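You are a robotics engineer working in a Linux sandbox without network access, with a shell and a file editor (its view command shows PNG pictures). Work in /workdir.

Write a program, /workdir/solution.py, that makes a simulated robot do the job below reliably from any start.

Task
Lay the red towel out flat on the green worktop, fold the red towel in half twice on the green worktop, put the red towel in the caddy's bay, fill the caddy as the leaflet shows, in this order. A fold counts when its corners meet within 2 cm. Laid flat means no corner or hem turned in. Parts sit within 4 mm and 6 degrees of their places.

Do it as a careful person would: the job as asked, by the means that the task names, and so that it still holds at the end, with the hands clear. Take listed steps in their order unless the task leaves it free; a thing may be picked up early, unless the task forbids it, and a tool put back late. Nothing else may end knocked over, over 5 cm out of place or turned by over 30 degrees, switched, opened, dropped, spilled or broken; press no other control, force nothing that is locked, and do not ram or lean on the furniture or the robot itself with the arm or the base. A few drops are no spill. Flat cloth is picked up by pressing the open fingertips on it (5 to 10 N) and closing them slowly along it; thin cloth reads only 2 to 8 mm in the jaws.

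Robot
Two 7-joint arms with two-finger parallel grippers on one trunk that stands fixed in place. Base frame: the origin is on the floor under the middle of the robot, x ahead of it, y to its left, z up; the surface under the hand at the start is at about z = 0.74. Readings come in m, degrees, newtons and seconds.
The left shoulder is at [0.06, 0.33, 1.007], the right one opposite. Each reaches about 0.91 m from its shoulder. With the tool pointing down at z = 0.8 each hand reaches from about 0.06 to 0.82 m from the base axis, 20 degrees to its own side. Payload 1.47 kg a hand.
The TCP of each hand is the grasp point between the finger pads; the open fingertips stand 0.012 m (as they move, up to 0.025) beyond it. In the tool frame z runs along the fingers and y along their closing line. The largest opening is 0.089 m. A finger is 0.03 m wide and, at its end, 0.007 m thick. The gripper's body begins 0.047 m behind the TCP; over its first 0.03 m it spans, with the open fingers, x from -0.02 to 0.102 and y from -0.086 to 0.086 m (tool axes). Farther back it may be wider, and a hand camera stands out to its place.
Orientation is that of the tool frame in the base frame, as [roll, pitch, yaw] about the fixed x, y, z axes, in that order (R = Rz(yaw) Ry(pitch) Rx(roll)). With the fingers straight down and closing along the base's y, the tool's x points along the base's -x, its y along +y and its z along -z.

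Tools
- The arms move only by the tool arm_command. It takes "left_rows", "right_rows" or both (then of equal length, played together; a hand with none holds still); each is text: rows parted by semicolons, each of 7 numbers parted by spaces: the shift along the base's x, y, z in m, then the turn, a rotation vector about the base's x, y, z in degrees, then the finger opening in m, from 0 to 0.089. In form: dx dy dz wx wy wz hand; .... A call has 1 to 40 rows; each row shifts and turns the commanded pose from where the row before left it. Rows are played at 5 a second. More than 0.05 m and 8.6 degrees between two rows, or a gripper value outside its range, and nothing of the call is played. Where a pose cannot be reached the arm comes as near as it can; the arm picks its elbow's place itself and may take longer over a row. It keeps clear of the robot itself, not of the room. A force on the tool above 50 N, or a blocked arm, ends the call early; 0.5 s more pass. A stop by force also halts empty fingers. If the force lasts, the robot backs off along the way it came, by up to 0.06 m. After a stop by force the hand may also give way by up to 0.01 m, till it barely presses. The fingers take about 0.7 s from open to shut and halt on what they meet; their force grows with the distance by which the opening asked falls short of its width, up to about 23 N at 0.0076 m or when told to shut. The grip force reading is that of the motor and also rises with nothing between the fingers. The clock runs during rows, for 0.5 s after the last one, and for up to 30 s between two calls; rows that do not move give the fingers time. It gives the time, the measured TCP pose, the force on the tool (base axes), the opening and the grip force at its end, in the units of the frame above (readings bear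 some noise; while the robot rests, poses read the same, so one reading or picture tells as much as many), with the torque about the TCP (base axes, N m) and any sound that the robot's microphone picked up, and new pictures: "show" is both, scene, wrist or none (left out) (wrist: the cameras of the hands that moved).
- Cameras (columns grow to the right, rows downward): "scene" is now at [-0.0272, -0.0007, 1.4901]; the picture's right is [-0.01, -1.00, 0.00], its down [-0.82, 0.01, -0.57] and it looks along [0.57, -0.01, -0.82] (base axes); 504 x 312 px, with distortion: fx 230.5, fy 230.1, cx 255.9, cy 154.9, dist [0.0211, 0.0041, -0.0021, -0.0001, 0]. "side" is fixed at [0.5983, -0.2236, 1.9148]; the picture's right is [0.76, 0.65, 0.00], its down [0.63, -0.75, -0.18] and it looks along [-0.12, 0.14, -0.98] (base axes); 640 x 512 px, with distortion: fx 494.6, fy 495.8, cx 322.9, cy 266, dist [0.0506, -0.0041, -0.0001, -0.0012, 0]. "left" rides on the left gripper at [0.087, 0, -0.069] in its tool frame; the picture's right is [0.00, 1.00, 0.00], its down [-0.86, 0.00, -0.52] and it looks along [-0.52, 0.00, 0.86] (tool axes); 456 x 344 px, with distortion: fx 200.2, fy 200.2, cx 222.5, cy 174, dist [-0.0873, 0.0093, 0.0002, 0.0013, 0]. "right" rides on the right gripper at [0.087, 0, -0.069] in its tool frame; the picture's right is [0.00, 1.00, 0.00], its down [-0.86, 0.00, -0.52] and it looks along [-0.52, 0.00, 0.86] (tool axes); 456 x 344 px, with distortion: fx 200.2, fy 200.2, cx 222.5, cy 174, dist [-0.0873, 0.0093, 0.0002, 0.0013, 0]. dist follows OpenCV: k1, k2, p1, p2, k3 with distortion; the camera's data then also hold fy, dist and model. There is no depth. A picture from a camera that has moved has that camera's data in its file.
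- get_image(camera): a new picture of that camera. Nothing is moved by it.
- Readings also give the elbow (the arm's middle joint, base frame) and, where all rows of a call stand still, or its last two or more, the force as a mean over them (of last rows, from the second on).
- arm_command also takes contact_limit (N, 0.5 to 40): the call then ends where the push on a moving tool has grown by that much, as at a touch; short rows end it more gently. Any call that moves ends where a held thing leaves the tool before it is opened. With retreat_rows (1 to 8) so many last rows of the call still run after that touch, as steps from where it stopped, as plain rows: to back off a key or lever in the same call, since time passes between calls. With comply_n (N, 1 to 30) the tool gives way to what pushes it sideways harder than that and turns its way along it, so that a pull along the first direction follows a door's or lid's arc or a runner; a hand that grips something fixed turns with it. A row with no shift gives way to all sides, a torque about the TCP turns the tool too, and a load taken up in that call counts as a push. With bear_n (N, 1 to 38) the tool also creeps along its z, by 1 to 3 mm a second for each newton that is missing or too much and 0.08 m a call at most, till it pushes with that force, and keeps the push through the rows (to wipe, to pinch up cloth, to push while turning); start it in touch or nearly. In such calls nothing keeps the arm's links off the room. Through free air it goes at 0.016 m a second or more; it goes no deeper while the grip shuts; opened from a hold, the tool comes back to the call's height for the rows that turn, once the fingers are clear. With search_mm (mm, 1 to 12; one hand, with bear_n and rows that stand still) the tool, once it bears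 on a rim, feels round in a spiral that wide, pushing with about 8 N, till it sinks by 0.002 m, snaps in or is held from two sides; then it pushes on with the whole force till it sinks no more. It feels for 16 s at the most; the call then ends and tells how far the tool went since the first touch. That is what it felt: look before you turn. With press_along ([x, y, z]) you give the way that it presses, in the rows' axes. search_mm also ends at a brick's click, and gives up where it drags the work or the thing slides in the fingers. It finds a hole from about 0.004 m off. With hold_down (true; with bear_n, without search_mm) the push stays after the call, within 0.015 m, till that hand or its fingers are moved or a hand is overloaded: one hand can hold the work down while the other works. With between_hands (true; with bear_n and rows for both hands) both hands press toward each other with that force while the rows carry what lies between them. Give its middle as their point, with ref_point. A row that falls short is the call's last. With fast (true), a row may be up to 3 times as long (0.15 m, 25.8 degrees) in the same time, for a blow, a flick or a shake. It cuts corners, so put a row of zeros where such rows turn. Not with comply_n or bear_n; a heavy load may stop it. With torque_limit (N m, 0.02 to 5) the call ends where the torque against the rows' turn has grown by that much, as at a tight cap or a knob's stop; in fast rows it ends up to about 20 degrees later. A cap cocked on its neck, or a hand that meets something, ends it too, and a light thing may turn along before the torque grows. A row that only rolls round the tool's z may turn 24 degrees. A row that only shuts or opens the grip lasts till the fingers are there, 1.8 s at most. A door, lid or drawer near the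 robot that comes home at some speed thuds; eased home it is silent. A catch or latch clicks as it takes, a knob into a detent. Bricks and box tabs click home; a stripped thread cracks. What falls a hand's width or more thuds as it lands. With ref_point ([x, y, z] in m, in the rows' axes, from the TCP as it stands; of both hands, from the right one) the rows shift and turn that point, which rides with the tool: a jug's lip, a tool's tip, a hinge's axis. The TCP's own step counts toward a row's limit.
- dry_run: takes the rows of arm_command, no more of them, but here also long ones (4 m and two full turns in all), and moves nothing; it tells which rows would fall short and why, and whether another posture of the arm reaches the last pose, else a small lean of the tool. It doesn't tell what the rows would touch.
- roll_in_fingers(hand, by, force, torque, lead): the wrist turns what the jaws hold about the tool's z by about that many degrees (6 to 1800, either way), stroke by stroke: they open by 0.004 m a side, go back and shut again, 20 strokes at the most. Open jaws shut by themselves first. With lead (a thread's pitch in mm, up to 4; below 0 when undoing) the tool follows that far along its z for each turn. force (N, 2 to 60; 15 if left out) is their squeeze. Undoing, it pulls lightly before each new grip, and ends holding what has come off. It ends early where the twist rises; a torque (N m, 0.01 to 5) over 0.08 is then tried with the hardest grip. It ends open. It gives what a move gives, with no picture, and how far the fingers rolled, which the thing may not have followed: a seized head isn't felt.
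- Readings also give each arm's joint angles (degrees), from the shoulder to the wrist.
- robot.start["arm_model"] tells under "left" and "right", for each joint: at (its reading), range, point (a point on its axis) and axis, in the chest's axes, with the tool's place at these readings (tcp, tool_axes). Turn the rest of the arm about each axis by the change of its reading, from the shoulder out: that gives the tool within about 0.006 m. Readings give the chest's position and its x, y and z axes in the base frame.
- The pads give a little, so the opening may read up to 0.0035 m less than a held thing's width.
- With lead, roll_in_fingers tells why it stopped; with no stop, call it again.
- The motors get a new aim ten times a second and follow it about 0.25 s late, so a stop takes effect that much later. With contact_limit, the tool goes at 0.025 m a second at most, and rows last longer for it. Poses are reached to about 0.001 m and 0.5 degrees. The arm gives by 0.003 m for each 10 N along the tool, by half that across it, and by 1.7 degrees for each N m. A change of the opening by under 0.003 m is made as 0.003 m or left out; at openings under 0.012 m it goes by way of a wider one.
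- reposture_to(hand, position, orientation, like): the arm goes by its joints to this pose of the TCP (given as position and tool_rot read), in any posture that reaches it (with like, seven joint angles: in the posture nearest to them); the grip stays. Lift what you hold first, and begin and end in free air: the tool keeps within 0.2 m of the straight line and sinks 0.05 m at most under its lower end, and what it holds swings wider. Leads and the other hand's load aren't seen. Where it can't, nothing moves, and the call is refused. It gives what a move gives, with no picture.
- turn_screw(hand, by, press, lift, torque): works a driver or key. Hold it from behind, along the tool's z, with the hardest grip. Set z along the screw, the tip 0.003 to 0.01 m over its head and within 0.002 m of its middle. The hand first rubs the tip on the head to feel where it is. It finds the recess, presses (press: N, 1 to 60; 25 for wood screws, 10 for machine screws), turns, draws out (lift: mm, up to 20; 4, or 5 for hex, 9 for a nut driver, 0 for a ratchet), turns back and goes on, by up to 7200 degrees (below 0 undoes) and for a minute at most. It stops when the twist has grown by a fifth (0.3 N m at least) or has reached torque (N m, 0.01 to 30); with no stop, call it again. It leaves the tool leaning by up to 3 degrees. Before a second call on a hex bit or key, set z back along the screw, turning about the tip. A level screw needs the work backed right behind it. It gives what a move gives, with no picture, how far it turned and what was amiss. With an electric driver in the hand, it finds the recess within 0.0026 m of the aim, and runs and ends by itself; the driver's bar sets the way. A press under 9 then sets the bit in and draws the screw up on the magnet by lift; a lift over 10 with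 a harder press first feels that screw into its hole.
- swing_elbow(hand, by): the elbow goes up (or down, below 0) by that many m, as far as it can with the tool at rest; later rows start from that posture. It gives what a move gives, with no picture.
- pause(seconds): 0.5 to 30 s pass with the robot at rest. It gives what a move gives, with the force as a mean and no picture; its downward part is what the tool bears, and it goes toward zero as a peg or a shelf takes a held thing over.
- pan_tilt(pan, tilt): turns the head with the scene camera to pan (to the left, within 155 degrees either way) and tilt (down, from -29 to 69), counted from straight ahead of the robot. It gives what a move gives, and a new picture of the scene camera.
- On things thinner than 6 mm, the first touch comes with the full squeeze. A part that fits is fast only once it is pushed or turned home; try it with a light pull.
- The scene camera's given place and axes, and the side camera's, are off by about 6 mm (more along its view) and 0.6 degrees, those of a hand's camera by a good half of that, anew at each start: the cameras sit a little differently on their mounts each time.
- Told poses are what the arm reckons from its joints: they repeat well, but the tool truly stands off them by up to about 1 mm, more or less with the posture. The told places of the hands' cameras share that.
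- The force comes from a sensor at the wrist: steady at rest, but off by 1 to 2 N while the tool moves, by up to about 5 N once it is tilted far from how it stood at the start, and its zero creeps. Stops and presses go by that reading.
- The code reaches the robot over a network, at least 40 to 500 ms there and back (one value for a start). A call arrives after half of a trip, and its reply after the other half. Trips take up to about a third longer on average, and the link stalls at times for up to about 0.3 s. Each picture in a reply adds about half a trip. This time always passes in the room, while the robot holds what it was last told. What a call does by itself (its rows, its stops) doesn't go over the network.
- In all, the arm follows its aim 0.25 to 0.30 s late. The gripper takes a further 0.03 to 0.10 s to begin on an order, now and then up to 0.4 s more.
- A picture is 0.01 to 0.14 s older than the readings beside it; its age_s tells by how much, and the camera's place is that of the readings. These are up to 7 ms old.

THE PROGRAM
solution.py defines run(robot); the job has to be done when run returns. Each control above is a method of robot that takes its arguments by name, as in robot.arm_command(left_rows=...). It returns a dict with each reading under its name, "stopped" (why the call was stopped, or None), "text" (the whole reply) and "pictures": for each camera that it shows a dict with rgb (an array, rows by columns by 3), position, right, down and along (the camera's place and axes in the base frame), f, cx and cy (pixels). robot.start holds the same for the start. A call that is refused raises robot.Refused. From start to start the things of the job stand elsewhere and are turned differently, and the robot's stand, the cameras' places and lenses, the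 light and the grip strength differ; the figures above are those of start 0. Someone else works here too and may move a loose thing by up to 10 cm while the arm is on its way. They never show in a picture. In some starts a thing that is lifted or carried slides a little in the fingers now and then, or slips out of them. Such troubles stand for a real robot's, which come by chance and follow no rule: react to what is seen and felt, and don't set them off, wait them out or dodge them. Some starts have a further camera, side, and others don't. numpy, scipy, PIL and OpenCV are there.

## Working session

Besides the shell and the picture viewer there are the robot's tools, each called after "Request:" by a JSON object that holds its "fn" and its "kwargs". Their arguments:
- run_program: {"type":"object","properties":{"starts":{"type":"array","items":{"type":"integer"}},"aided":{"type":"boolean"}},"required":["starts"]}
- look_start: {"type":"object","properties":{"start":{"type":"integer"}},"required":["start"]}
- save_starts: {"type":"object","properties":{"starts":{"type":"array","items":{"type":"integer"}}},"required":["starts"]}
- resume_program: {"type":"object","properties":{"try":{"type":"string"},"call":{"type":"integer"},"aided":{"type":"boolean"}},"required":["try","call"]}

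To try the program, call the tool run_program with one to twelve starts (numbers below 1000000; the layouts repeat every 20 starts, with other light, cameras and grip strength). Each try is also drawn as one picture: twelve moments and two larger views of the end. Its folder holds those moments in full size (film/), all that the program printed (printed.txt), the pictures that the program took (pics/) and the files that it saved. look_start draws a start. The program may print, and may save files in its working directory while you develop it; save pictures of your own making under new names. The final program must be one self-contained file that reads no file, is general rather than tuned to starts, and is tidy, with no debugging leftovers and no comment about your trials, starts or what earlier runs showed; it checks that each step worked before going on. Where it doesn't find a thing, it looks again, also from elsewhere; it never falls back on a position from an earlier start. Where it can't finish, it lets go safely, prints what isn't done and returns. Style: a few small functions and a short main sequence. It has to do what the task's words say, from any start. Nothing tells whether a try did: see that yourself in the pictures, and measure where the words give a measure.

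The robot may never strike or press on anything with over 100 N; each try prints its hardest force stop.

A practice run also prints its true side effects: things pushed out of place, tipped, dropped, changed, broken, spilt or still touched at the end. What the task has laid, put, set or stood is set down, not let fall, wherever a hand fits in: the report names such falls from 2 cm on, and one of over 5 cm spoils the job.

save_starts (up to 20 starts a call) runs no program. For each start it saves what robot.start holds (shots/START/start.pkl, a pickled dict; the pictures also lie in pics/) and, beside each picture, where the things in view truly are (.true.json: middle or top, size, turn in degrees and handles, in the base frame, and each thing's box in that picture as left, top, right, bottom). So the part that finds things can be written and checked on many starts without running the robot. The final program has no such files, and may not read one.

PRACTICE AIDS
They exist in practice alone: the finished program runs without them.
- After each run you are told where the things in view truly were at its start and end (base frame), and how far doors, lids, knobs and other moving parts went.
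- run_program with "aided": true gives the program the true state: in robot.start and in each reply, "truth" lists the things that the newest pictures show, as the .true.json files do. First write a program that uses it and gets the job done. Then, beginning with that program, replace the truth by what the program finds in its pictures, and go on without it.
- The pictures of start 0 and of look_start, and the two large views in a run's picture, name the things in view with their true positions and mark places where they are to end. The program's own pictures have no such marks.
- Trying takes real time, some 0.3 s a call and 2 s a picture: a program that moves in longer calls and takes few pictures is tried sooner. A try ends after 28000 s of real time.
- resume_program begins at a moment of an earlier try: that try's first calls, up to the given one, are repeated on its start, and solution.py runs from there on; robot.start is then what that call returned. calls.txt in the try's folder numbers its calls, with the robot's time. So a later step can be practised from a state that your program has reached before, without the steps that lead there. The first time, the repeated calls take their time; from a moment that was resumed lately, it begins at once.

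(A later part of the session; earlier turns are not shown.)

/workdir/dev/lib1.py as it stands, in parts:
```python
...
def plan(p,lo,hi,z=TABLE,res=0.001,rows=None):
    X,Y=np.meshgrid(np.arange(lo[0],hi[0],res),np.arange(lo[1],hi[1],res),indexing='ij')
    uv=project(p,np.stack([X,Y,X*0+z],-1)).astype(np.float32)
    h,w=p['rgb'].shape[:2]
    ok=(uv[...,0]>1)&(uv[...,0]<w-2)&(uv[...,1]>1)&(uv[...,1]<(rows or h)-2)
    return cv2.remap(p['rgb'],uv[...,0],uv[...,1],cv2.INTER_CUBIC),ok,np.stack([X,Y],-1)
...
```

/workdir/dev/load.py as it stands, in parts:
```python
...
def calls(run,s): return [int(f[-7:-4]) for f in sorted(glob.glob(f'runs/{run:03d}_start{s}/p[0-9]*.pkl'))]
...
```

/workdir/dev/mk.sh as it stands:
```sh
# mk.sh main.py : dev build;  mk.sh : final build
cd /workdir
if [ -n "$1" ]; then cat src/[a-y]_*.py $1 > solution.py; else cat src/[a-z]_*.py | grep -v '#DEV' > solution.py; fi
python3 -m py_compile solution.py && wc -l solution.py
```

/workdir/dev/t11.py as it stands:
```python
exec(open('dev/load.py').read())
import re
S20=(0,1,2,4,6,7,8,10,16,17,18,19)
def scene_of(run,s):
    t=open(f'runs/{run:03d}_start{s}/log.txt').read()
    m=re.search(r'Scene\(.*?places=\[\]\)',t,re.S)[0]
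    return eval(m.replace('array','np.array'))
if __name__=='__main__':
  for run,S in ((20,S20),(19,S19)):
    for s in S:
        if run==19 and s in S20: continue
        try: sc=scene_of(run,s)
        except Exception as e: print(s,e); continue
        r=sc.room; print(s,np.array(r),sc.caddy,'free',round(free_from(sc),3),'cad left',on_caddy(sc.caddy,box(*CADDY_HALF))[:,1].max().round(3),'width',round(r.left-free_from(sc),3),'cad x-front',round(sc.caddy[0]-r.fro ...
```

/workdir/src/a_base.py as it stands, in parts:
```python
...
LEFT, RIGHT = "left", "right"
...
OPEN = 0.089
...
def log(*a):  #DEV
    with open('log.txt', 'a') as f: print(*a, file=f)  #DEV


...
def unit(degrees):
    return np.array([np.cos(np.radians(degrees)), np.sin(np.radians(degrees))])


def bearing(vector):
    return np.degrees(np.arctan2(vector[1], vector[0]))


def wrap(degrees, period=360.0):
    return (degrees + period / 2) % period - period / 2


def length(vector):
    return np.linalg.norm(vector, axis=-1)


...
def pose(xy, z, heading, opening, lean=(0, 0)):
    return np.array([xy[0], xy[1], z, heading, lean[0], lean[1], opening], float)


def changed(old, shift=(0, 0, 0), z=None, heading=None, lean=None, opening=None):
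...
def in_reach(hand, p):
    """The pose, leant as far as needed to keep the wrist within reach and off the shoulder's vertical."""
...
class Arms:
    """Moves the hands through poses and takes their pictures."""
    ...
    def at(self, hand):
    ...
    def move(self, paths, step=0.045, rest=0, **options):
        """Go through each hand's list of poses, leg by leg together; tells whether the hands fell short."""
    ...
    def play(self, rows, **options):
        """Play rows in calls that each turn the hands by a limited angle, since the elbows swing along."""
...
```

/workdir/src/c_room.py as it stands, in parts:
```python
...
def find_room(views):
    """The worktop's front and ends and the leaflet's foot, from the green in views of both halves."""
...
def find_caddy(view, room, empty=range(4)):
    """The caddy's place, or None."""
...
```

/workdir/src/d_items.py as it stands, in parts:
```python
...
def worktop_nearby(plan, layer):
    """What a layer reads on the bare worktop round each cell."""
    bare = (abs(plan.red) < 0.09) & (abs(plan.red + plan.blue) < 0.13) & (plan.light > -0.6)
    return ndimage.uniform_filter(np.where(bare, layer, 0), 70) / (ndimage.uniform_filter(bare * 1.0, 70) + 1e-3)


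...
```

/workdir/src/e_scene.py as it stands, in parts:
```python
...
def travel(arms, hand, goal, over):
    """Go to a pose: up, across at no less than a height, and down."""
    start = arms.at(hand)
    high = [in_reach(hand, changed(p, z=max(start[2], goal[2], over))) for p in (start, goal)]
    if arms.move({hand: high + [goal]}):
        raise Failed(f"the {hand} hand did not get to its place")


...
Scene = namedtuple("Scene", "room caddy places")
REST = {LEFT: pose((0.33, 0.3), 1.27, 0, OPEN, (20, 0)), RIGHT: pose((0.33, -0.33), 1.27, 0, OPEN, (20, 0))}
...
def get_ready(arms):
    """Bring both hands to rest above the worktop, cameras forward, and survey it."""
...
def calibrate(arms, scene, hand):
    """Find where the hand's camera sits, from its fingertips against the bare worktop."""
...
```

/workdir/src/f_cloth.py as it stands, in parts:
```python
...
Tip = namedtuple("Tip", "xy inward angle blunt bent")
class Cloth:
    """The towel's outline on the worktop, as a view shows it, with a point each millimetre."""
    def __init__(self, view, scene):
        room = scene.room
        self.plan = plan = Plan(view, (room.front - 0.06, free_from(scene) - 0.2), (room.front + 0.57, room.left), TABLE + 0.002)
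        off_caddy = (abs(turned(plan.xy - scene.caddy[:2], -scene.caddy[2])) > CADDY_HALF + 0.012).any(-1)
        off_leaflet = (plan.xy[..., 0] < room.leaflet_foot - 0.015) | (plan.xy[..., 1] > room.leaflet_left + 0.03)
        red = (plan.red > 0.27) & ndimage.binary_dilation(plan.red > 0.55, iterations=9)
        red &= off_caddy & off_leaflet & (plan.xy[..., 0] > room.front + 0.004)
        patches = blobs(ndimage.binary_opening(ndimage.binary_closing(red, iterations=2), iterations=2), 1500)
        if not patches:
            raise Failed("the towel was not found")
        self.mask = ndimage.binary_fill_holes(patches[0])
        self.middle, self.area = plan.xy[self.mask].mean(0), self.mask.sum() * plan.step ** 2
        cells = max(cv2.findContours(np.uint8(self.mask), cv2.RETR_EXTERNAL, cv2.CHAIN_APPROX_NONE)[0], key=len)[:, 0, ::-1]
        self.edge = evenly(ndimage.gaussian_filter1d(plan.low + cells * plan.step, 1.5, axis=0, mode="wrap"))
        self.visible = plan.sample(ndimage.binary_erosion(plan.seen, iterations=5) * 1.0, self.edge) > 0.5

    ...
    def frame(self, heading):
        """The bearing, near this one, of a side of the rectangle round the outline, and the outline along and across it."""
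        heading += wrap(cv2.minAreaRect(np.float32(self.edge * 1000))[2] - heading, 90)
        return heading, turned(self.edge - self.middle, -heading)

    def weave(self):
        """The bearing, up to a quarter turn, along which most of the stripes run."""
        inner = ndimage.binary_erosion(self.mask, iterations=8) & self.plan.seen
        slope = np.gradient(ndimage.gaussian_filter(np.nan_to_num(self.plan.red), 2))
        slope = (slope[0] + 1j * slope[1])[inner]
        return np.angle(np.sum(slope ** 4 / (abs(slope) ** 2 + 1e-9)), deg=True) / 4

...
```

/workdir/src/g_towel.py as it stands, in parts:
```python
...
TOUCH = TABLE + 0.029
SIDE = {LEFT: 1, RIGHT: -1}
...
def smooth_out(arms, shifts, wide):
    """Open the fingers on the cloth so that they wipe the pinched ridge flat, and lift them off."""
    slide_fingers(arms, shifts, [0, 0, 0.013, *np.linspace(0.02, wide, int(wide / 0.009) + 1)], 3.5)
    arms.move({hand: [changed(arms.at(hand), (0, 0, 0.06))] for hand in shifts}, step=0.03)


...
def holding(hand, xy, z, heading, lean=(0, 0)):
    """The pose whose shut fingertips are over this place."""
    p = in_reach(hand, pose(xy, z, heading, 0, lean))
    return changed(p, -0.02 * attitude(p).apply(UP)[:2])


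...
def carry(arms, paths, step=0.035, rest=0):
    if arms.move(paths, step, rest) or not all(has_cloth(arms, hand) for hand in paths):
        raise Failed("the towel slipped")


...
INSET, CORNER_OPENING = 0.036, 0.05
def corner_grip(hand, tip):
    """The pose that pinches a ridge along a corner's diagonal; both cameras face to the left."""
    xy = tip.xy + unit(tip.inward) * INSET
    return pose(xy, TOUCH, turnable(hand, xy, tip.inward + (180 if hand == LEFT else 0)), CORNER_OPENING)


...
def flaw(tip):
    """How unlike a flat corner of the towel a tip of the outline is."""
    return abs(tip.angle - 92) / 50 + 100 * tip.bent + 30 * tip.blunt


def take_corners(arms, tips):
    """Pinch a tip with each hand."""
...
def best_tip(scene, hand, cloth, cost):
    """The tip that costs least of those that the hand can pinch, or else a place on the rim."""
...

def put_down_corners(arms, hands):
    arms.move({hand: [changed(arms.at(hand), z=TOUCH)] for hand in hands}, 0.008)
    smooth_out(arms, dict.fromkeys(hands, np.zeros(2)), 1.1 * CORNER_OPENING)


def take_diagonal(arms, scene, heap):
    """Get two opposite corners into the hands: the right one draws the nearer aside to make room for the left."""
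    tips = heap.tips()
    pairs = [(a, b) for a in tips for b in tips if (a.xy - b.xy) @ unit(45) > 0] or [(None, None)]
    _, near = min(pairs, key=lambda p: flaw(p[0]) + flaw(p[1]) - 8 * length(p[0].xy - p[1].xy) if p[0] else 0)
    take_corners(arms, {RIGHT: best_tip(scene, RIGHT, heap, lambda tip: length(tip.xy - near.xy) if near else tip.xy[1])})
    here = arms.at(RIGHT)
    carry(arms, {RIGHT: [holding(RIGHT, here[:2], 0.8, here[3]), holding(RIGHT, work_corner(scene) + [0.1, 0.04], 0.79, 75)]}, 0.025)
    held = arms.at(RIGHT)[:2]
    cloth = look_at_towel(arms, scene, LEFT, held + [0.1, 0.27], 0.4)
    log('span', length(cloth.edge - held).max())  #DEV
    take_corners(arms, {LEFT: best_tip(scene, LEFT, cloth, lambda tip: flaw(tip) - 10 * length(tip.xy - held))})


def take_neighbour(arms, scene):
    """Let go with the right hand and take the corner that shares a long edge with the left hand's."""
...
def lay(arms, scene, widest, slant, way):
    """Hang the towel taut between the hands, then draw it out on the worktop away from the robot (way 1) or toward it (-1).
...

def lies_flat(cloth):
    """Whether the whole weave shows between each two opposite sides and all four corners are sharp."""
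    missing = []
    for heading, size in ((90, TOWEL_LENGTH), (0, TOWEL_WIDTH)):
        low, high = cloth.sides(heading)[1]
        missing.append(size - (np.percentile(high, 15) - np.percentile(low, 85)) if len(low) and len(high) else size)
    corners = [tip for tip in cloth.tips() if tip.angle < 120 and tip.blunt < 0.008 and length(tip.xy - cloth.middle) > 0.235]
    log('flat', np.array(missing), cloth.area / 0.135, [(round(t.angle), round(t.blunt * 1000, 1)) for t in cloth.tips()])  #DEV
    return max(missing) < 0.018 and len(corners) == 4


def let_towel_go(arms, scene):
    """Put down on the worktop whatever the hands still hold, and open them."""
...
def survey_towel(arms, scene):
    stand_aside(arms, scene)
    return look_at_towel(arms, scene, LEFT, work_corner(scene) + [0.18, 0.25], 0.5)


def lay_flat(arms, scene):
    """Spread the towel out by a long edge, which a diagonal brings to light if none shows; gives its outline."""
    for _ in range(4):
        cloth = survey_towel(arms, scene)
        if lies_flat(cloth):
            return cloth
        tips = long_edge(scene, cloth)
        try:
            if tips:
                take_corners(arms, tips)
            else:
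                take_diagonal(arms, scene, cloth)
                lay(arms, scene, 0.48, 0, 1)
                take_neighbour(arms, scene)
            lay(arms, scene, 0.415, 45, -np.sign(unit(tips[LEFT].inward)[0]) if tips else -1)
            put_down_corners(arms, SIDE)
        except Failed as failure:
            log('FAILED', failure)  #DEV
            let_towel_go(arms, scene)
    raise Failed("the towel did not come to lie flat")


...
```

View /workdir/view/a.png

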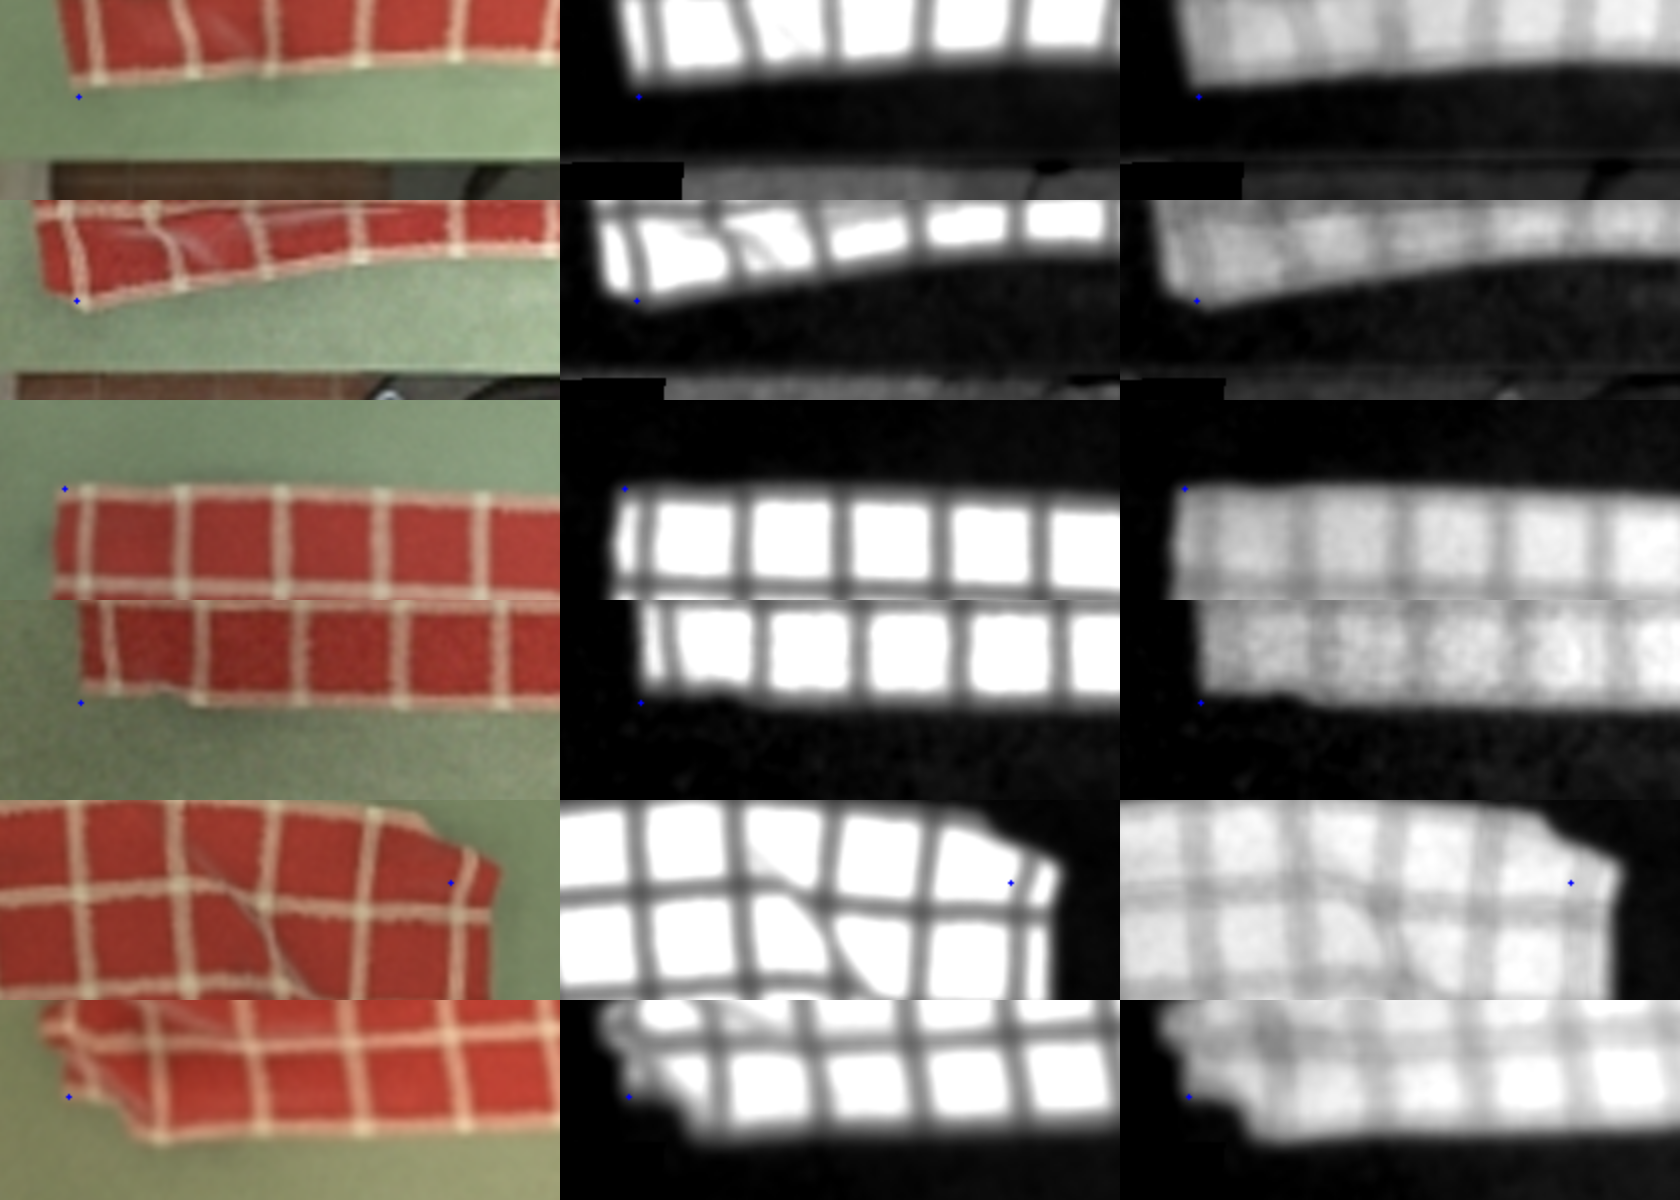

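```bash
cd /workdir && python3 - <<'E'
s=open('src/f_cloth.py').read()
s=s.replace('''        red = (plan.red > 0.27) & ndimage.binary_dilation(plan.red > 0.55, iterations=9)
''','''        cover = np.exp(plan.light - worktop_nearby(plan, plan.light)) * (plan.red + 1.5 * plan.blue)
        red = ((cover > 0.37) | (plan.red > 0.6)) & ndimage.binary_dilation(plan.red > 0.6, iterations=13)
''')
open('src/f_cloth.py','w').write(s)
E
cat > dev/t17.py <<'E'
exec(open('dev/t12.py').read().split("if __name__=='__main__':\n    ims")[0])
def heaps():
    for run,s in [(22,0),(22,21),(22,1),(23,41),(21,2),(21,3),(22,24),(22,5),(22,25),(21,7),(21,8),(22,29),(21,11),(22,32),(21,18),(23,16)]:
        sc=scene_of(run,s); cs=[c for c in calls(run,s) if c>=13]; yield s,sc,ld(run,s,cs[0])
    for run,s in [(20,s) for s in S20]+[(19,s) for s in (3,11,13,14,15)]:
        try: sc=scene_of(run,s)
        except Exception:
            vs=[ld(run,s,c) for c in calls(run,s)][:2]; room=find_room(vs); sc=Scene(room,find_caddy([v for v in vs if v.d['hand']=='right'][0],room),[])
        vs=[ld(run,s,c) for c in calls(run,s)]; yield s+100,sc,[v for v in vs if v.d['hand']=='left'][0]
if __name__=='__main__':
  for s,sc,v in heaps():
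    cl=Cloth(v,sc); C=np.array(v.d['truth']['red towel']['own_corners'])[:,:2]
    def nm(t): d=length(C-t.xy); return f'c{d.argmin()}' if d.min()<0.032 and d.argmin()>0 else '--'
    tips=cl.tips(); print(s,*[f'{nm(t)} r{length(t.xy-cl.middle)*1000:.0f} f{flaw(t):.2f} b{bearing(t.xy-cl.middle):.0f} i{wrap(t.inward-bearing(cl.middle-t.xy)):.0f}|' for t in sorted(tips,key=lambda t:flaw(t)-10*length(t.xy-cl.middle))[:5]])
E
python3 dev/t17.py
```

```text
0 c3 r155 f0.15 b32 i11| c1 r146 f0.24 b-141 i15| c2 r132 f0.25 b-68 i-15| -- r156 f1.19 b156 i-29| -- r139 f1.13 b-15 i-10|
21 c2 r133 f0.31 b-83 i-20| -- r140 f0.58 b153 i-2| -- r128 f0.54 b-21 i-6| c3 r115 f0.76 b21 i18| c1 r108 f0.74 b-148 i33|
1 c2 r132 f0.29 b-83 i-20| -- r140 f0.58 b151 i-1| -- r127 f0.51 b-21 i-6| c3 r116 f0.73 b21 i19| c1 r108 f0.71 b-148 i32|
41 c2 r132 f0.27 b-83 i-19| -- r128 f0.48 b-20 i-7| -- r138 f0.99 b157 i-2| c3 r106 f0.72 b32 i25| c1 r108 f0.89 b-148 i36|
2 c2 r135 f0.19 b-98 i-13| c3 r131 f0.17 b17 i13| c1 r108 f0.45 b-159 i36| -- r108 f0.48 b71 i-15| -- r128 f0.77 b-39 i-2|
3 c2 r141 f0.23 b-107 i-20| -- r150 f0.57 b123 i-16| c1 r121 f0.38 b-171 i42| -- r115 f0.46 b56 i-15| -- r152 f1.05 b129 i9|
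24 c3 r157 f0.18 b9 i10| c1 r143 f0.20 b-172 i12| -- r155 f0.39 b129 i-35| -- r159 f0.56 b144 i23| c2 r138 f0.38 b-102 i-18|
5 c3 r137 f0.14 b8 i9| c2 r132 f0.17 b-110 i-19| c1 r132 f0.33 b-172 i27| -- r131 f1.38 b117 i-14| -- r106 f1.24 b80 i-0|
25 c3 r136 f0.19 b8 i9| c2 r132 f0.21 b-110 i-18| c1 r131 f0.22 b-173 i27| -- r106 f0.60 b82 i11| -- r135 f1.24 b150 i4|
7 -- r144 f0.41 b147 i-16| c2 r121 f0.26 b-86 i-14| c1 r127 f0.36 b-154 i18| -- r143 f0.74 b161 i25| c3 r121 f0.54 b45 i16|
8 c3 r141 f0.23 b19 i8| c1 r125 f0.25 b-150 i36| c2 r118 f0.26 b-89 i-14| -- r134 f0.45 b-29 i-15| -- r143 f0.75 b157 i-14|
29 c3 r146 f0.14 b53 i10| c1 r145 f0.23 b-136 i18| -- r142 f0.36 b158 i-30| c2 r121 f0.19 b-60 i-16| -- r92 f0.51 b121 i4|
11 c3 r154 f0.20 b4 i3| c2 r134 f0.22 b-105 i-14| -- r117 f0.27 b86 i1| -- r152 f0.76 b135 i-22| c1 r129 f0.89 b-165 i50|
32 c3 r145 f0.20 b40 i5| c2 r135 f0.21 b-68 i-19| c1 r135 f0.33 b-140 i24| -- r119 f0.34 b117 i-26| -- r138 f0.94 b155 i-17|
18 c3 r137 f0.29 b6 i14| c2 r139 f0.40 b-102 i-11| -- r148 f0.59 b121 i-32| -- r112 f0.38 b66 i-18| -- r132 f0.75 b-42 i-2|
16 c3 r132 f0.15 b27 i10| c2 r132 f0.20 b-99 i-11| -- r153 f0.46 b152 i-5| c1 r125 f0.48 b-169 i54| -- r111 f0.59 b82 i15|
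100 c3 r156 f0.14 b32 i10| c1 r148 f0.24 b-143 i16| c2 r133 f0.23 b-68 i-14| -- r158 f1.21 b157 i-26| -- r140 f1.07 b-15 i-7|
101 c2 r129 f0.22 b-83 i-18| c1 r107 f0.58 b-150 i34| -- r120 f0.77 b-21 i-19| c3 r104 f0.64 b34 i31| -- r124 f1.09 b171 i12|
102 c2 r132 f0.17 b-98 i-13| c3 r128 f0.18 b18 i12| c1 r108 f0.39 b-160 i38| -- r106 f0.54 b72 i-15| -- r124 f0.93 b-38 i-1|
104 c3 r156 f0.24 b10 i9| c1 r144 f0.24 b-172 i12| -- r151 f0.40 b127 i-31| c2 r130 f0.73 b-104 i-21| -- r150 f1.16 b143 i13|
106 c1 r143 f0.19 b-160 i19| c3 r147 f0.36 b31 i13| c2 r130 f0.37 b-96 i-13| -- r136 f0.71 b147 i-17| -- r112 f0.61 b87 i-0|
107 -- r142 f0.36 b147 i-15| c2 r119 f0.31 b-88 i-13| c1 r125 f0.43 b-156 i19| c3 r120 f0.52 b45 i14| -- r100 f0.69 b85 i2|
108 c3 r140 f0.31 b21 i11| c1 r124 f0.22 b-153 i36| c2 r115 f0.23 b-88 i-13| -- r139 f0.58 b170 i-5| -- r121 f0.76 b-30 i-15|
110 c3 r148 f0.17 b42 i11| c1 r143 f0.18 b-128 i17| c2 r127 f0.41 b-54 i-7| -- r131 f0.53 b2 i-29| -- r127 f0.93 b165 i-19|
116 c2 r133 f0.30 b-97 i-9| -- r139 f0.59 b153 i-21| -- r135 f0.96 b173 i23| -- r107 f0.82 b78 i-3| -- r114 f1.19 b-42 i8|
117 c2 r129 f0.17 b-101 i-15| c3 r120 f0.38 b22 i18| -- r135 f0.75 b136 i-15| -- r97 f1.08 b70 i-7| -- r76 f2.30 b-153 i17|
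118 -- r144 f0.40 b122 i-23| c3 r135 f0.41 b7 i12| c2 r136 f0.42 b-102 i-9| c1 r118 f0.47 b-173 i42| -- r108 f0.38 b67 i-19|
119 c3 r137 f0.13 b46 i10| c2 r138 f0.43 b-64 i-7| c1 r120 f0.25 b-125 i33| -- r111 f0.51 b104 i-16| -- r138 f1.04 b166 i-15|
103 c3 r147 f0.24 b-5 i15| c2 r139 f0.21 b-108 i-18| c1 r122 f0.32 b-173 i43| -- r114 f0.46 b60 i-20| -- r148 f0.83 b129 i-4|
111 c3 r154 f0.24 b4 i3| c2 r132 f0.23 b-106 i-14| -- r117 f0.32 b86 i1| -- r149 f0.68 b135 i-23| c1 r129 f0.58 b-166 i47|
113 c1 r130 f0.28 b-139 i32| -- r141 f0.50 b155 i-44| c2 r133 f0.45 b-72 i-6| -- r102 f0.88 b108 i2| -- r142 f1.42 b-173 i7|
114 c3 r139 f0.13 b34 i7| c2 r134 f0.19 b-79 i-15| -- r144 f0.55 b163 i-21| -- r125 f0.39 b120 i-13| -- r101 f0.80 b-142 i35|
115 c1 r115 f0.29 b-161 i33| c2 r124 f0.53 b-98 i-27| -- r138 f0.73 b126 i-45| -- r116 f0.78 b-44 i20| -- r141 f1.31 b142 i11|
```

```bash
cd /workdir && python3 - <<'E'
s=open('src/g_towel.py').read()
a=s.index('def put_down_corners'); b=s.index('    here = arms.at(RIGHT)\n    carry(arms, {RIGHT: [holding(RIGHT, here[:2], 0.8')
s=s[:a]+'''def outward(arms, hand):
    """The direction in which the corner under a hand points."""
    return SIDE[hand] * unit(arms.at(hand)[3])


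def put_down_corners(arms, hands):
    arms.move({hand: [changed(arms.at(hand), z=TOUCH)] for hand in hands}, 0.008)
    smooth_out(arms, {hand: 0.022 * outward(arms, hand) for hand in hands}, CORNER_OPENING)


def take_diagonal(arms, scene, heap):
    """Get two opposite corners into the hands: the right one takes a tip that faces it and draws the heap open."""
    travel(arms, LEFT, pose((0.4, 0.42), 1.33, 0, OPEN, (20, 0)), 0.95)
    take_corners(arms, {RIGHT: best_tip(scene, RIGHT, heap, lambda tip: flaw(tip) + abs(wrap(bearing(heap.middle - tip.xy) - 30)) / 15)})
'''+s[b:]
s=s.replace("lay(arms, scene, 0.415, 45,","lay(arms, scene, 0.375, 45,")
s=s.replace('''def lies_flat''','''def pull_apart(arms, tips):
    """Press the shut fingertips on two corners and wipe them outward."""
    grips = {hand: changed(in_reach(hand, corner_grip(hand, tip)), opening=0) for hand, tip in tips.items()}
    for hand, grip in grips.items():
        travel(arms, hand, changed(grip, z=0.81), 0.86)
    arms.move({hand: [grip] for hand, grip in grips.items()})
    arms.play({hand: [[0] * 7] * 2 + [[*-0.006 * unit(tip.inward), 0, 0, 0, 0, 0]] * 9 for hand, tip in tips.items()}, bear_n=5)
    arms.move({hand: [changed(arms.at(hand), (0, 0, 0.06))] for hand in tips}, step=0.03)


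def lies_flat''')
open('src/g_towel.py','w').write(s)
s=open('src/f_cloth.py').read()
s=s.replace('''    def weave(self''','''    def corner(self, toward):
        """The outline's farthest point along that diagonal of its frame which has about this bearing."""
        toward = self.frame(toward - 45)[0] + 45
        return Tip(self.edge[(self.edge @ unit(toward)).argmax()], toward + 180, 90, 0, 0)

    def weave(self''')
open('src/f_cloth.py','w').write(s)
E
cat > dev/x5.py <<'E'

def HANG(arms):
    r=arms.robot.get_image(camera='scene'); arms.n+=1
    cv2.imwrite(f'h{arms.n:03d}.png',r['pictures']['scene']['rgb'][...,::-1])
def run(robot):
    arms=Arms(robot)
    try:
        scene=get_ready(arms); log(scene)
        for h in REST: calibrate(arms,scene,h)
        heap=survey_towel(arms,scene); lies_flat(heap)
        take_diagonal(arms, scene, heap)
        lay(arms, scene, 0.48, 0, 1)
        take_neighbour(arms, scene)
        lay(arms,scene,0.375,45,-1); put_down_corners(arms,SIDE)
        for a,b in ((135,-45),(45,-135)):
            c=survey_towel(arms,scene); lies_flat(c)
            pull_apart(arms,{LEFT:c.corner(a),RIGHT:c.corner(b)})
    except Failed as e: print(e); log('FAILED',e); let_towel_go(arms,scene)
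    lies_flat(survey_towel(arms,scene))
E
sh dev/mk.sh dev/x5.py
```

```text
1195 solution.py
```

Request:
{"fn": "run_program", "kwargs": {"starts": [0,1,2,3,4,7,9,11,12,14,17,18], "aided": true}}

```text
start 0: the program ran to its end; ended at 59 s after 25 calls; force stops 0; side effects: none; picture: runs/024_start0/film.png
truly, at the start (base frame, m): red towel middle [0.486, 0.391, 0.755], its own corners [[0.424, 0.437, 0.741], [0.395, 0.29, 0.742], [0.565, 0.272, 0.741], [0.647, 0.469, 0.741]], 37% lying open; green worktop top [0.56, 0.0, 0.74], turned 90.0 degrees; caddy's bay top [0.453, -0.216, 0.746], turned -96.0 degrees; barbecue caddy middle [0.45, -0.25, 0.757], turned -96.0 degrees; ketchup bottle middle [0.454, -0.467, 0.818], turned -83.0 degrees; mustard bottle middle [0.458, -0.546, 0.818], turned -80.0 degrees; salt pot middle [0.379, -0.552, 0.781], turned 153.0 degrees; pepper pot middle [0.361, -0.473, 0.781], turned -17.0 degrees; leaflet middle [0.729, -0.312, 0.873], turned -90.0 degrees
truly, at the end (base frame, m): red towel middle [0.486, 0.391, 0.755], its own corners [[0.424, 0.437, 0.741], [0.395, 0.29, 0.742], [0.565, 0.272, 0.741], [0.647, 0.469, 0.741]], 37% lying open; green worktop top [0.56, 0.0, 0.74], turned 90.0 degrees; caddy's bay top [0.453, -0.216, 0.746], turned -96.0 degrees; barbecue caddy middle [0.45, -0.25, 0.757], turned -96.0 degrees; ketchup bottle middle [0.454, -0.467, 0.818], turned -83.0 degrees; mustard bottle middle [0.458, -0.546, 0.818], turned -80.0 degrees; salt pot middle [0.379, -0.552, 0.781], turned 153.0 degrees; pepper pot middle [0.361, -0.473, 0.781], turned -17.0 degrees; leaflet middle [0.729, -0.312, 0.873], turned -90.0 degrees
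the towel lies out of reach

start 1: the program ran to its end; ended at 55 s after 24 calls; force stops 0; side effects: none; picture: runs/024_start1/film.png
truly, at the start (base frame, m): red towel middle [0.628, 0.329, 0.759], its own corners [[0.579, 0.387, 0.741], [0.555, 0.257, 0.746], [0.681, 0.203, 0.741], [0.742, 0.36, 0.741]], 29% lying open; green worktop top [0.66, -0.05, 0.74], turned 90.0 degrees; caddy's bay top [0.537, -0.288, 0.746], turned -91.0 degrees; barbecue caddy middle [0.537, -0.322, 0.757], turned -91.0 degrees; ketchup bottle middle [0.461, -0.665, 0.818], turned 3.0 degrees; mustard bottle middle [0.409, -0.532, 0.818], turned -59.0 degrees; salt pot middle [0.645, -0.568, 0.781], turned 0.0 degrees; pepper pot middle [0.558, -0.551, 0.781], turned 126.0 degrees
truly, at the end (base frame, m): red towel middle [0.628, 0.329, 0.759], its own corners [[0.579, 0.387, 0.741], [0.555, 0.257, 0.746], [0.681, 0.203, 0.741], [0.742, 0.36, 0.741]], 29% lying open; green worktop top [0.66, -0.05, 0.74], turned 90.0 degrees; caddy's bay top [0.537, -0.288, 0.746], turned -91.0 degrees; barbecue caddy middle [0.537, -0.322, 0.757], turned -91.0 degrees; ketchup bottle middle [0.461, -0.665, 0.818], turned 3.0 degrees; mustard bottle middle [0.409, -0.532, 0.818], turned -59.0 degrees; salt pot middle [0.645, -0.568, 0.781], turned 0.0 degrees; pepper pot middle [0.558, -0.551, 0.781], turned 126.0 degrees; leaflet middle [0.824, -0.397, 0.873], turned -88.0 degrees
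the towel lies out of reach

start 2: the program ran to its end; ended at 54 s after 25 calls; force stops 0; side effects: none; picture: runs/024_start2/film.png
truly, at the start (base frame, m): red towel middle [0.57, 0.378, 0.758], its own corners [[0.543, 0.437, 0.741], [0.489, 0.319, 0.745], [0.586, 0.237, 0.741], [0.718, 0.403, 0.741]], 32% lying open; green worktop top [0.61, 0.0, 0.74], turned 90.0 degrees; caddy's bay top [0.507, -0.226, 0.746], turned -87.0 degrees; barbecue caddy middle [0.509, -0.26, 0.757], turned -87.0 degrees; ketchup bottle middle [0.487, -0.582, 0.818], turned -137.0 degrees; mustard bottle middle [0.615, -0.574, 0.818], turned 15.0 degrees; salt pot middle [0.402, -0.536, 0.781], turned 69.0 degrees; pepper pot middle [0.527, -0.498, 0.781], turned -164.0 degrees; leaflet middle [0.773, -0.336, 0.873], turned -90.0 degrees
truly, at the end (base frame, m): red towel middle [0.57, 0.378, 0.758], its own corners [[0.543, 0.437, 0.741], [0.489, 0.319, 0.745], [0.586, 0.237, 0.741], [0.718, 0.403, 0.741]], 32% lying open; green worktop top [0.61, 0.0, 0.74], turned 90.0 degrees; caddy's bay top [0.507, -0.226, 0.746], turned -87.0 degrees; barbecue caddy middle [0.509, -0.26, 0.757], turned -87.0 degrees; ketchup bottle middle [0.487, -0.582, 0.818], turned -137.0 degrees; mustard bottle middle [0.615, -0.574, 0.818], turned 15.0 degrees; salt pot middle [0.402, -0.536, 0.781], turned 69.0 degrees; pepper pot middle [0.527, -0.498, 0.781], turned -164.0 degrees; leaflet middle [0.773, -0.336, 0.873], turned -90.0 degrees
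the towel lies out of reach

start 3: the program ran to its end; ended at 59 s after 24 calls; force stops 0; side effects: none; picture: runs/024_start3/film.png
truly, at the start (base frame, m): red towel middle [0.557, 0.456, 0.757], its own corners [[0.528, 0.535, 0.741], [0.451, 0.417, 0.741], [0.555, 0.313, 0.741], [0.725, 0.423, 0.741]], 34% lying open; green worktop top [0.56, 0.0, 0.74], turned 90.0 degrees; caddy's bay top [0.465, -0.241, 0.746], turned -87.0 degrees; barbecue caddy middle [0.466, -0.275, 0.757], turned -87.0 degrees; ketchup bottle middle [0.433, -0.594, 0.818], turned 78.0 degrees; mustard bottle middle [0.336, -0.513, 0.818], turned -176.0 degrees; salt pot middle [0.457, -0.489, 0.781], turned -4.0 degrees; pepper pot middle [0.558, -0.584, 0.781], turned 102.0 degrees; leaflet middle [0.729, -0.355, 0.873], turned -89.0 degrees
truly, at the end (base frame, m): red towel middle [0.557, 0.456, 0.757], its own corners [[0.528, 0.535, 0.741], [0.451, 0.417, 0.741], [0.555, 0.313, 0.741], [0.725, 0.423, 0.741]], 34% lying open; green worktop top [0.56, 0.0, 0.74], turned 90.0 degrees; caddy's bay top [0.465, -0.241, 0.746], turned -87.0 degrees; barbecue caddy middle [0.466, -0.275, 0.757], turned -87.0 degrees; ketchup bottle middle [0.433, -0.594, 0.818], turned 78.0 degrees; mustard bottle middle [0.336, -0.513, 0.818], turned -176.0 degrees; salt pot middle [0.457, -0.489, 0.781], turned -4.0 degrees; pepper pot middle [0.558, -0.584, 0.781], turned 102.0 degrees; leaflet middle [0.729, -0.355, 0.873], turned -89.0 degrees
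the towel lies out of reach

start 4: the program ran to its end; ended at 72 s after 27 calls; force stops 0; side effects: none; picture: runs/024_start4/film.png
truly, at the start (base frame, m): red towel middle [0.388, 0.388, 0.757], its own corners [[0.362, 0.458, 0.741], [0.262, 0.346, 0.741], [0.398, 0.252, 0.741], [0.566, 0.396, 0.741]], 37% lying open; green worktop top [0.46, 0.0, 0.74], turned 90.0 degrees; caddy's bay top [0.352, -0.199, 0.746], turned -82.0 degrees; barbecue caddy middle [0.357, -0.233, 0.757], turned -82.0 degrees; ketchup bottle middle [0.325, -0.621, 0.818], turned 20.0 degrees; mustard bottle middle [0.445, -0.474, 0.818], turned 52.0 degrees; salt pot middle [0.445, -0.58, 0.781], turned 120.0 degrees; pepper pot middle [0.325, -0.516, 0.781], turned -9.0 degrees; leaflet middle [0.634, -0.34, 0.873], turned -90.0 degrees
truly, at the end (base frame, m): red towel middle [0.387, 0.389, 0.757], its own corners [[0.362, 0.46, 0.741], [0.259, 0.345, 0.741], [0.398, 0.252, 0.741], [0.566, 0.396, 0.741]], 37% lying open; green worktop top [0.46, 0.0, 0.74], turned 90.0 degrees; caddy's bay top [0.352, -0.199, 0.746], turned -82.0 degrees; barbecue caddy middle [0.357, -0.233, 0.757], turned -82.0 degrees; ketchup bottle middle [0.325, -0.621, 0.818], turned 20.0 degrees; mustard bottle middle [0.445, -0.474, 0.818], turned 52.0 degrees; salt pot middle [0.445, -0.58, 0.781], turned 120.0 degrees; pepper pot middle [0.325, -0.516, 0.781], turned -9.0 degrees; leaflet middle [0.634, -0.34, 0.873], turned -90.0 degrees
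a corner of the towel was missed

start 7: the program ran to its end; ended at 51 s after 25 calls; force stops 0; side effects: none; picture: runs/024_start7/film.png
truly, at the start (base frame, m): red towel middle [0.484, 0.405, 0.76], its own corners [[0.425, 0.471, 0.741], [0.392, 0.336, 0.752], [0.519, 0.285, 0.741], [0.594, 0.481, 0.741]], 29% lying open; green worktop top [0.46, 0.05, 0.74], turned 90.0 degrees; caddy's bay top [0.34, -0.209, 0.746], turned -91.0 degrees; barbecue caddy middle [0.339, -0.243, 0.757], turned -91.0 degrees; ketchup bottle middle [0.371, -0.457, 0.818], turned 166.0 degrees; mustard bottle middle [0.236, -0.434, 0.818], turned 91.0 degrees; salt pot middle [0.444, -0.472, 0.781], turned 55.0 degrees; pepper pot middle [0.329, -0.525, 0.781], turned 179.0 degrees; leaflet middle [0.608, -0.285, 0.873], turned -89.0 degrees
truly, at the end (base frame, m): red towel middle [0.484, 0.405, 0.76], its own corners [[0.425, 0.471, 0.741], [0.392, 0.336, 0.752], [0.519, 0.285, 0.741], [0.594, 0.481, 0.741]], 29% lying open; green worktop top [0.46, 0.05, 0.74], turned 90.0 degrees; caddy's bay top [0.34, -0.209, 0.746], turned -91.0 degrees; barbecue caddy middle [0.339, -0.243, 0.757], turned -91.0 degrees; ketchup bottle middle [0.371, -0.457, 0.818], turned 166.0 degrees; mustard bottle middle [0.236, -0.434, 0.818], turned 91.0 degrees; salt pot middle [0.444, -0.472, 0.781], turned 55.0 degrees; pepper pot middle [0.329, -0.525, 0.781], turned 179.0 degrees; leaflet middle [0.608, -0.285, 0.873], turned -89.0 degrees
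the towel lies out of reach

start 9: the program ran to its end; ended at 176 s after 71 calls; force stops 0; side effects: none; picture: runs/024_start9/film.png
truly, at the start (base frame, m): red towel middle [0.417, 0.257, 0.759], its own corners [[0.351, 0.308, 0.741], [0.337, 0.15, 0.741], [0.509, 0.174, 0.741], [0.535, 0.375, 0.741]], 32% lying open; green worktop top [0.46, -0.1, 0.74], turned 90.0 degrees; caddy's bay top [0.345, -0.265, 0.746], turned -87.0 degrees; barbecue caddy middle [0.347, -0.299, 0.757], turned -87.0 degrees; ketchup bottle middle [0.308, -0.537, 0.818], turned 100.0 degrees; mustard bottle middle [0.375, -0.609, 0.818], turned 76.0 degrees; salt pot middle [0.482, -0.538, 0.781], turned 148.0 degrees; pepper pot middle [0.326, -0.692, 0.781], turned 61.0 degrees
truly, at the end (base frame, m): red towel middle [0.423, 0.112, 0.743], its own corners [[0.274, -0.11, 0.746], [0.559, -0.069, 0.743], [0.587, 0.315, 0.741], [0.296, 0.311, 0.741]], 84% lying open; green worktop top [0.46, -0.1, 0.74], turned 90.0 degrees; caddy's bay top [0.345, -0.265, 0.746], turned -87.0 degrees; barbecue caddy middle [0.347, -0.299, 0.757], turned -87.0 degrees; ketchup bottle middle [0.308, -0.537, 0.818], turned 100.0 degrees; mustard bottle middle [0.375, -0.609, 0.818], turned 76.0 degrees; salt pot middle [0.482, -0.538, 0.781], turned 148.0 degrees; pepper pot middle [0.326, -0.692, 0.781], turned 61.0 degrees; leaflet middle [0.634, -0.44, 0.873], turned -90.0 degrees

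start 11: the program ran to its end; ended at 53 s after 25 calls; force stops 0; side effects: none; picture: runs/024_start11/film.png
truly, at the start (base frame, m): red towel middle [0.485, 0.474, 0.756], its own corners [[0.452, 0.539, 0.741], [0.383, 0.419, 0.745], [0.487, 0.331, 0.741], [0.667, 0.466, 0.741]], 36% lying open; green worktop top [0.51, 0.0, 0.74], turned 90.0 degrees; caddy's bay top [0.401, -0.184, 0.746], turned -95.0 degrees; barbecue caddy middle [0.398, -0.218, 0.757], turned -95.0 degrees; ketchup bottle middle [0.387, -0.423, 0.818], turned -17.0 degrees; mustard bottle middle [0.404, -0.585, 0.818], turned -141.0 degrees; salt pot middle [0.503, -0.452, 0.781], turned -97.0 degrees; pepper pot middle [0.494, -0.591, 0.781], turned -114.0 degrees; leaflet middle [0.684, -0.34, 0.873], turned -90.0 degrees
truly, at the end (base frame, m): red towel middle [0.485, 0.474, 0.756], its own corners [[0.452, 0.539, 0.741], [0.383, 0.419, 0.745], [0.487, 0.331, 0.741], [0.667, 0.466, 0.741]], 36% lying open; green worktop top [0.51, 0.0, 0.74], turned 90.0 degrees; caddy's bay top [0.401, -0.184, 0.746], turned -95.0 degrees; barbecue caddy middle [0.398, -0.218, 0.757], turned -95.0 degrees; ketchup bottle middle [0.387, -0.423, 0.818], turned -17.0 degrees; mustard bottle middle [0.404, -0.585, 0.818], turned -141.0 degrees; salt pot middle [0.503, -0.452, 0.781], turned -97.0 degrees; pepper pot middle [0.494, -0.591, 0.781], turned -114.0 degrees; leaflet middle [0.684, -0.34, 0.873], turned -90.0 degrees
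the towel lies out of reach

start 12: the program ran to its end; ended at 55 s after 25 calls; force stops 0; side effects: none; picture: runs/024_start12/film.png
truly, at the start (base frame, m): red towel middle [0.523, 0.395, 0.756], its own corners [[0.462, 0.449, 0.741], [0.446, 0.302, 0.741], [0.613, 0.292, 0.741], [0.666, 0.489, 0.741]], 34% lying open; green worktop top [0.56, 0.05, 0.74], turned 90.0 degrees; caddy's bay top [0.456, -0.18, 0.746], turned -93.0 degrees; barbecue caddy middle [0.454, -0.214, 0.757], turned -93.0 degrees; ketchup bottle middle [0.444, -0.554, 0.818], turned -80.0 degrees; mustard bottle middle [0.433, -0.45, 0.818], turned 172.0 degrees; salt pot middle [0.536, -0.424, 0.781], turned -120.0 degrees; pepper pot middle [0.327, -0.501, 0.781], turned -82.0 degrees; leaflet middle [0.73, -0.274, 0.873], turned -90.0 degrees
truly, at the end (base frame, m): red towel middle [0.523, 0.395, 0.756], its own corners [[0.462, 0.449, 0.741], [0.446, 0.302, 0.741], [0.613, 0.292, 0.741], [0.666, 0.489, 0.741]], 34% lying open; green worktop top [0.56, 0.05, 0.74], turned 90.0 degrees; caddy's bay top [0.456, -0.18, 0.746], turned -93.0 degrees; barbecue caddy middle [0.454, -0.214, 0.757], turned -93.0 degrees; ketchup bottle middle [0.444, -0.554, 0.818], turned -80.0 degrees; mustard bottle middle [0.433, -0.45, 0.818], turned 172.0 degrees; salt pot middle [0.536, -0.424, 0.781], turned -120.0 degrees; pepper pot middle [0.327, -0.501, 0.781], turned -82.0 degrees; leaflet middle [0.73, -0.274, 0.873], turned -90.0 degrees
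the towel lies out of reach

start 14: the program ran to its end; ended at 57 s after 24 calls; force stops 0; side effects: none; picture: runs/024_start14/film.png
truly, at the start (base frame, m): red towel middle [0.505, 0.402, 0.757], its own corners [[0.456, 0.449, 0.741], [0.416, 0.357, 0.75], [0.579, 0.285, 0.741], [0.656, 0.476, 0.741]], 33% lying open; green worktop top [0.51, -0.05, 0.74], turned 90.0 degrees; caddy's bay top [0.404, -0.221, 0.746], turned -102.0 degrees; barbecue caddy middle [0.397, -0.254, 0.757], turned -102.0 degrees; ketchup bottle middle [0.288, -0.48, 0.818], turned -152.0 degrees; mustard bottle middle [0.402, -0.519, 0.818], turned -57.0 degrees; salt pot middle [0.321, -0.585, 0.781], turned -44.0 degrees; pepper pot middle [0.436, -0.624, 0.781], turned 158.0 degrees
truly, at the end (base frame, m): red towel middle [0.505, 0.402, 0.757], its own corners [[0.456, 0.449, 0.741], [0.416, 0.357, 0.75], [0.579, 0.285, 0.741], [0.656, 0.476, 0.741]], 33% lying open; green worktop top [0.51, -0.05, 0.74], turned 90.0 degrees; caddy's bay top [0.404, -0.221, 0.746], turned -102.0 degrees; barbecue caddy middle [0.397, -0.254, 0.757], turned -102.0 degrees; ketchup bottle middle [0.288, -0.48, 0.818], turned -152.0 degrees; mustard bottle middle [0.402, -0.519, 0.818], turned -57.0 degrees; salt pot middle [0.321, -0.585, 0.781], turned -44.0 degrees; pepper pot middle [0.436, -0.624, 0.781], turned 158.0 degrees; leaflet middle [0.682, -0.356, 0.873], turned -90.0 degrees
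the towel lies out of reach

start 17: the program ran to its end; ended at 55 s after 24 calls; force stops 0; side effects: none; picture: runs/024_start17/film.png
truly, at the start (base frame, m): red towel middle [0.529, 0.376, 0.759], its own corners [[0.499, 0.439, 0.741], [0.441, 0.332, 0.773], [0.554, 0.245, 0.741], [0.669, 0.412, 0.741]], 29% lying open; green worktop top [0.61, -0.05, 0.74], turned 90.0 degrees; caddy's bay top [0.503, -0.246, 0.746], turned -94.0 degrees; barbecue caddy middle [0.5, -0.28, 0.757], turned -94.0 degrees; ketchup bottle middle [0.553, -0.493, 0.818], turned -137.0 degrees; mustard bottle middle [0.378, -0.523, 0.818], turned -136.0 degrees; salt pot middle [0.608, -0.574, 0.781], turned -27.0 degrees; pepper pot middle [0.529, -0.592, 0.781], turned 21.0 degrees
truly, at the end (base frame, m): red towel middle [0.529, 0.376, 0.759], its own corners [[0.499, 0.439, 0.741], [0.441, 0.332, 0.773], [0.554, 0.245, 0.741], [0.669, 0.412, 0.741]], 29% lying open; green worktop top [0.61, -0.05, 0.74], turned 90.0 degrees; caddy's bay top [0.503, -0.246, 0.746], turned -94.0 degrees; barbecue caddy middle [0.5, -0.28, 0.757], turned -94.0 degrees; ketchup bottle middle [0.553, -0.493, 0.818], turned -137.0 degrees; mustard bottle middle [0.378, -0.523, 0.818], turned -136.0 degrees; salt pot middle [0.608, -0.574, 0.781], turned -27.0 degrees; pepper pot middle [0.529, -0.592, 0.781], turned 21.0 degrees; leaflet middle [0.779, -0.423, 0.873], turned -90.0 degrees
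the towel lies out of reach

start 18: the program ran to its end; ended at 185 s after 70 calls; force stops 0; side effects: none; picture: runs/024_start18/film.png
truly, at the start (base frame, m): red towel middle [0.547, 0.271, 0.758], its own corners [[0.525, 0.339, 0.741], [0.443, 0.228, 0.743], [0.547, 0.119, 0.741], [0.706, 0.265, 0.741]], 32% lying open; green worktop top [0.56, -0.1, 0.74], turned 90.0 degrees; caddy's bay top [0.508, -0.367, 0.746], turned 177.0 degrees; barbecue caddy middle [0.474, -0.365, 0.757], turned 177.0 degrees; ketchup bottle middle [0.533, -0.56, 0.818], turned -79.0 degrees; mustard bottle middle [0.473, -0.696, 0.818], turned 105.0 degrees; salt pot middle [0.468, -0.564, 0.781], turned 99.0 degrees; pepper pot middle [0.36, -0.676, 0.781], turned 166.0 degrees; leaflet middle [0.734, -0.44, 0.873], turned -90.0 degrees
truly, at the end (base frame, m): red towel middle [0.501, 0.081, 0.743], its own corners [[0.352, -0.135, 0.745], [0.627, -0.107, 0.741], [0.638, 0.311, 0.741], [0.354, 0.255, 0.744]], 83% lying open; green worktop top [0.56, -0.1, 0.74], turned 90.0 degrees; caddy's bay top [0.508, -0.367, 0.746], turned 177.0 degrees; barbecue caddy middle [0.474, -0.365, 0.757], turned 177.0 degrees; ketchup bottle middle [0.533, -0.56, 0.818], turned -79.0 degrees; mustard bottle middle [0.473, -0.696, 0.818], turned 105.0 degrees; salt pot middle [0.468, -0.564, 0.781], turned 99.0 degrees; pepper pot middle [0.36, -0.676, 0.781], turned 166.0 degrees; leaflet middle [0.734, -0.44, 0.873], turned -90.0 degrees
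```

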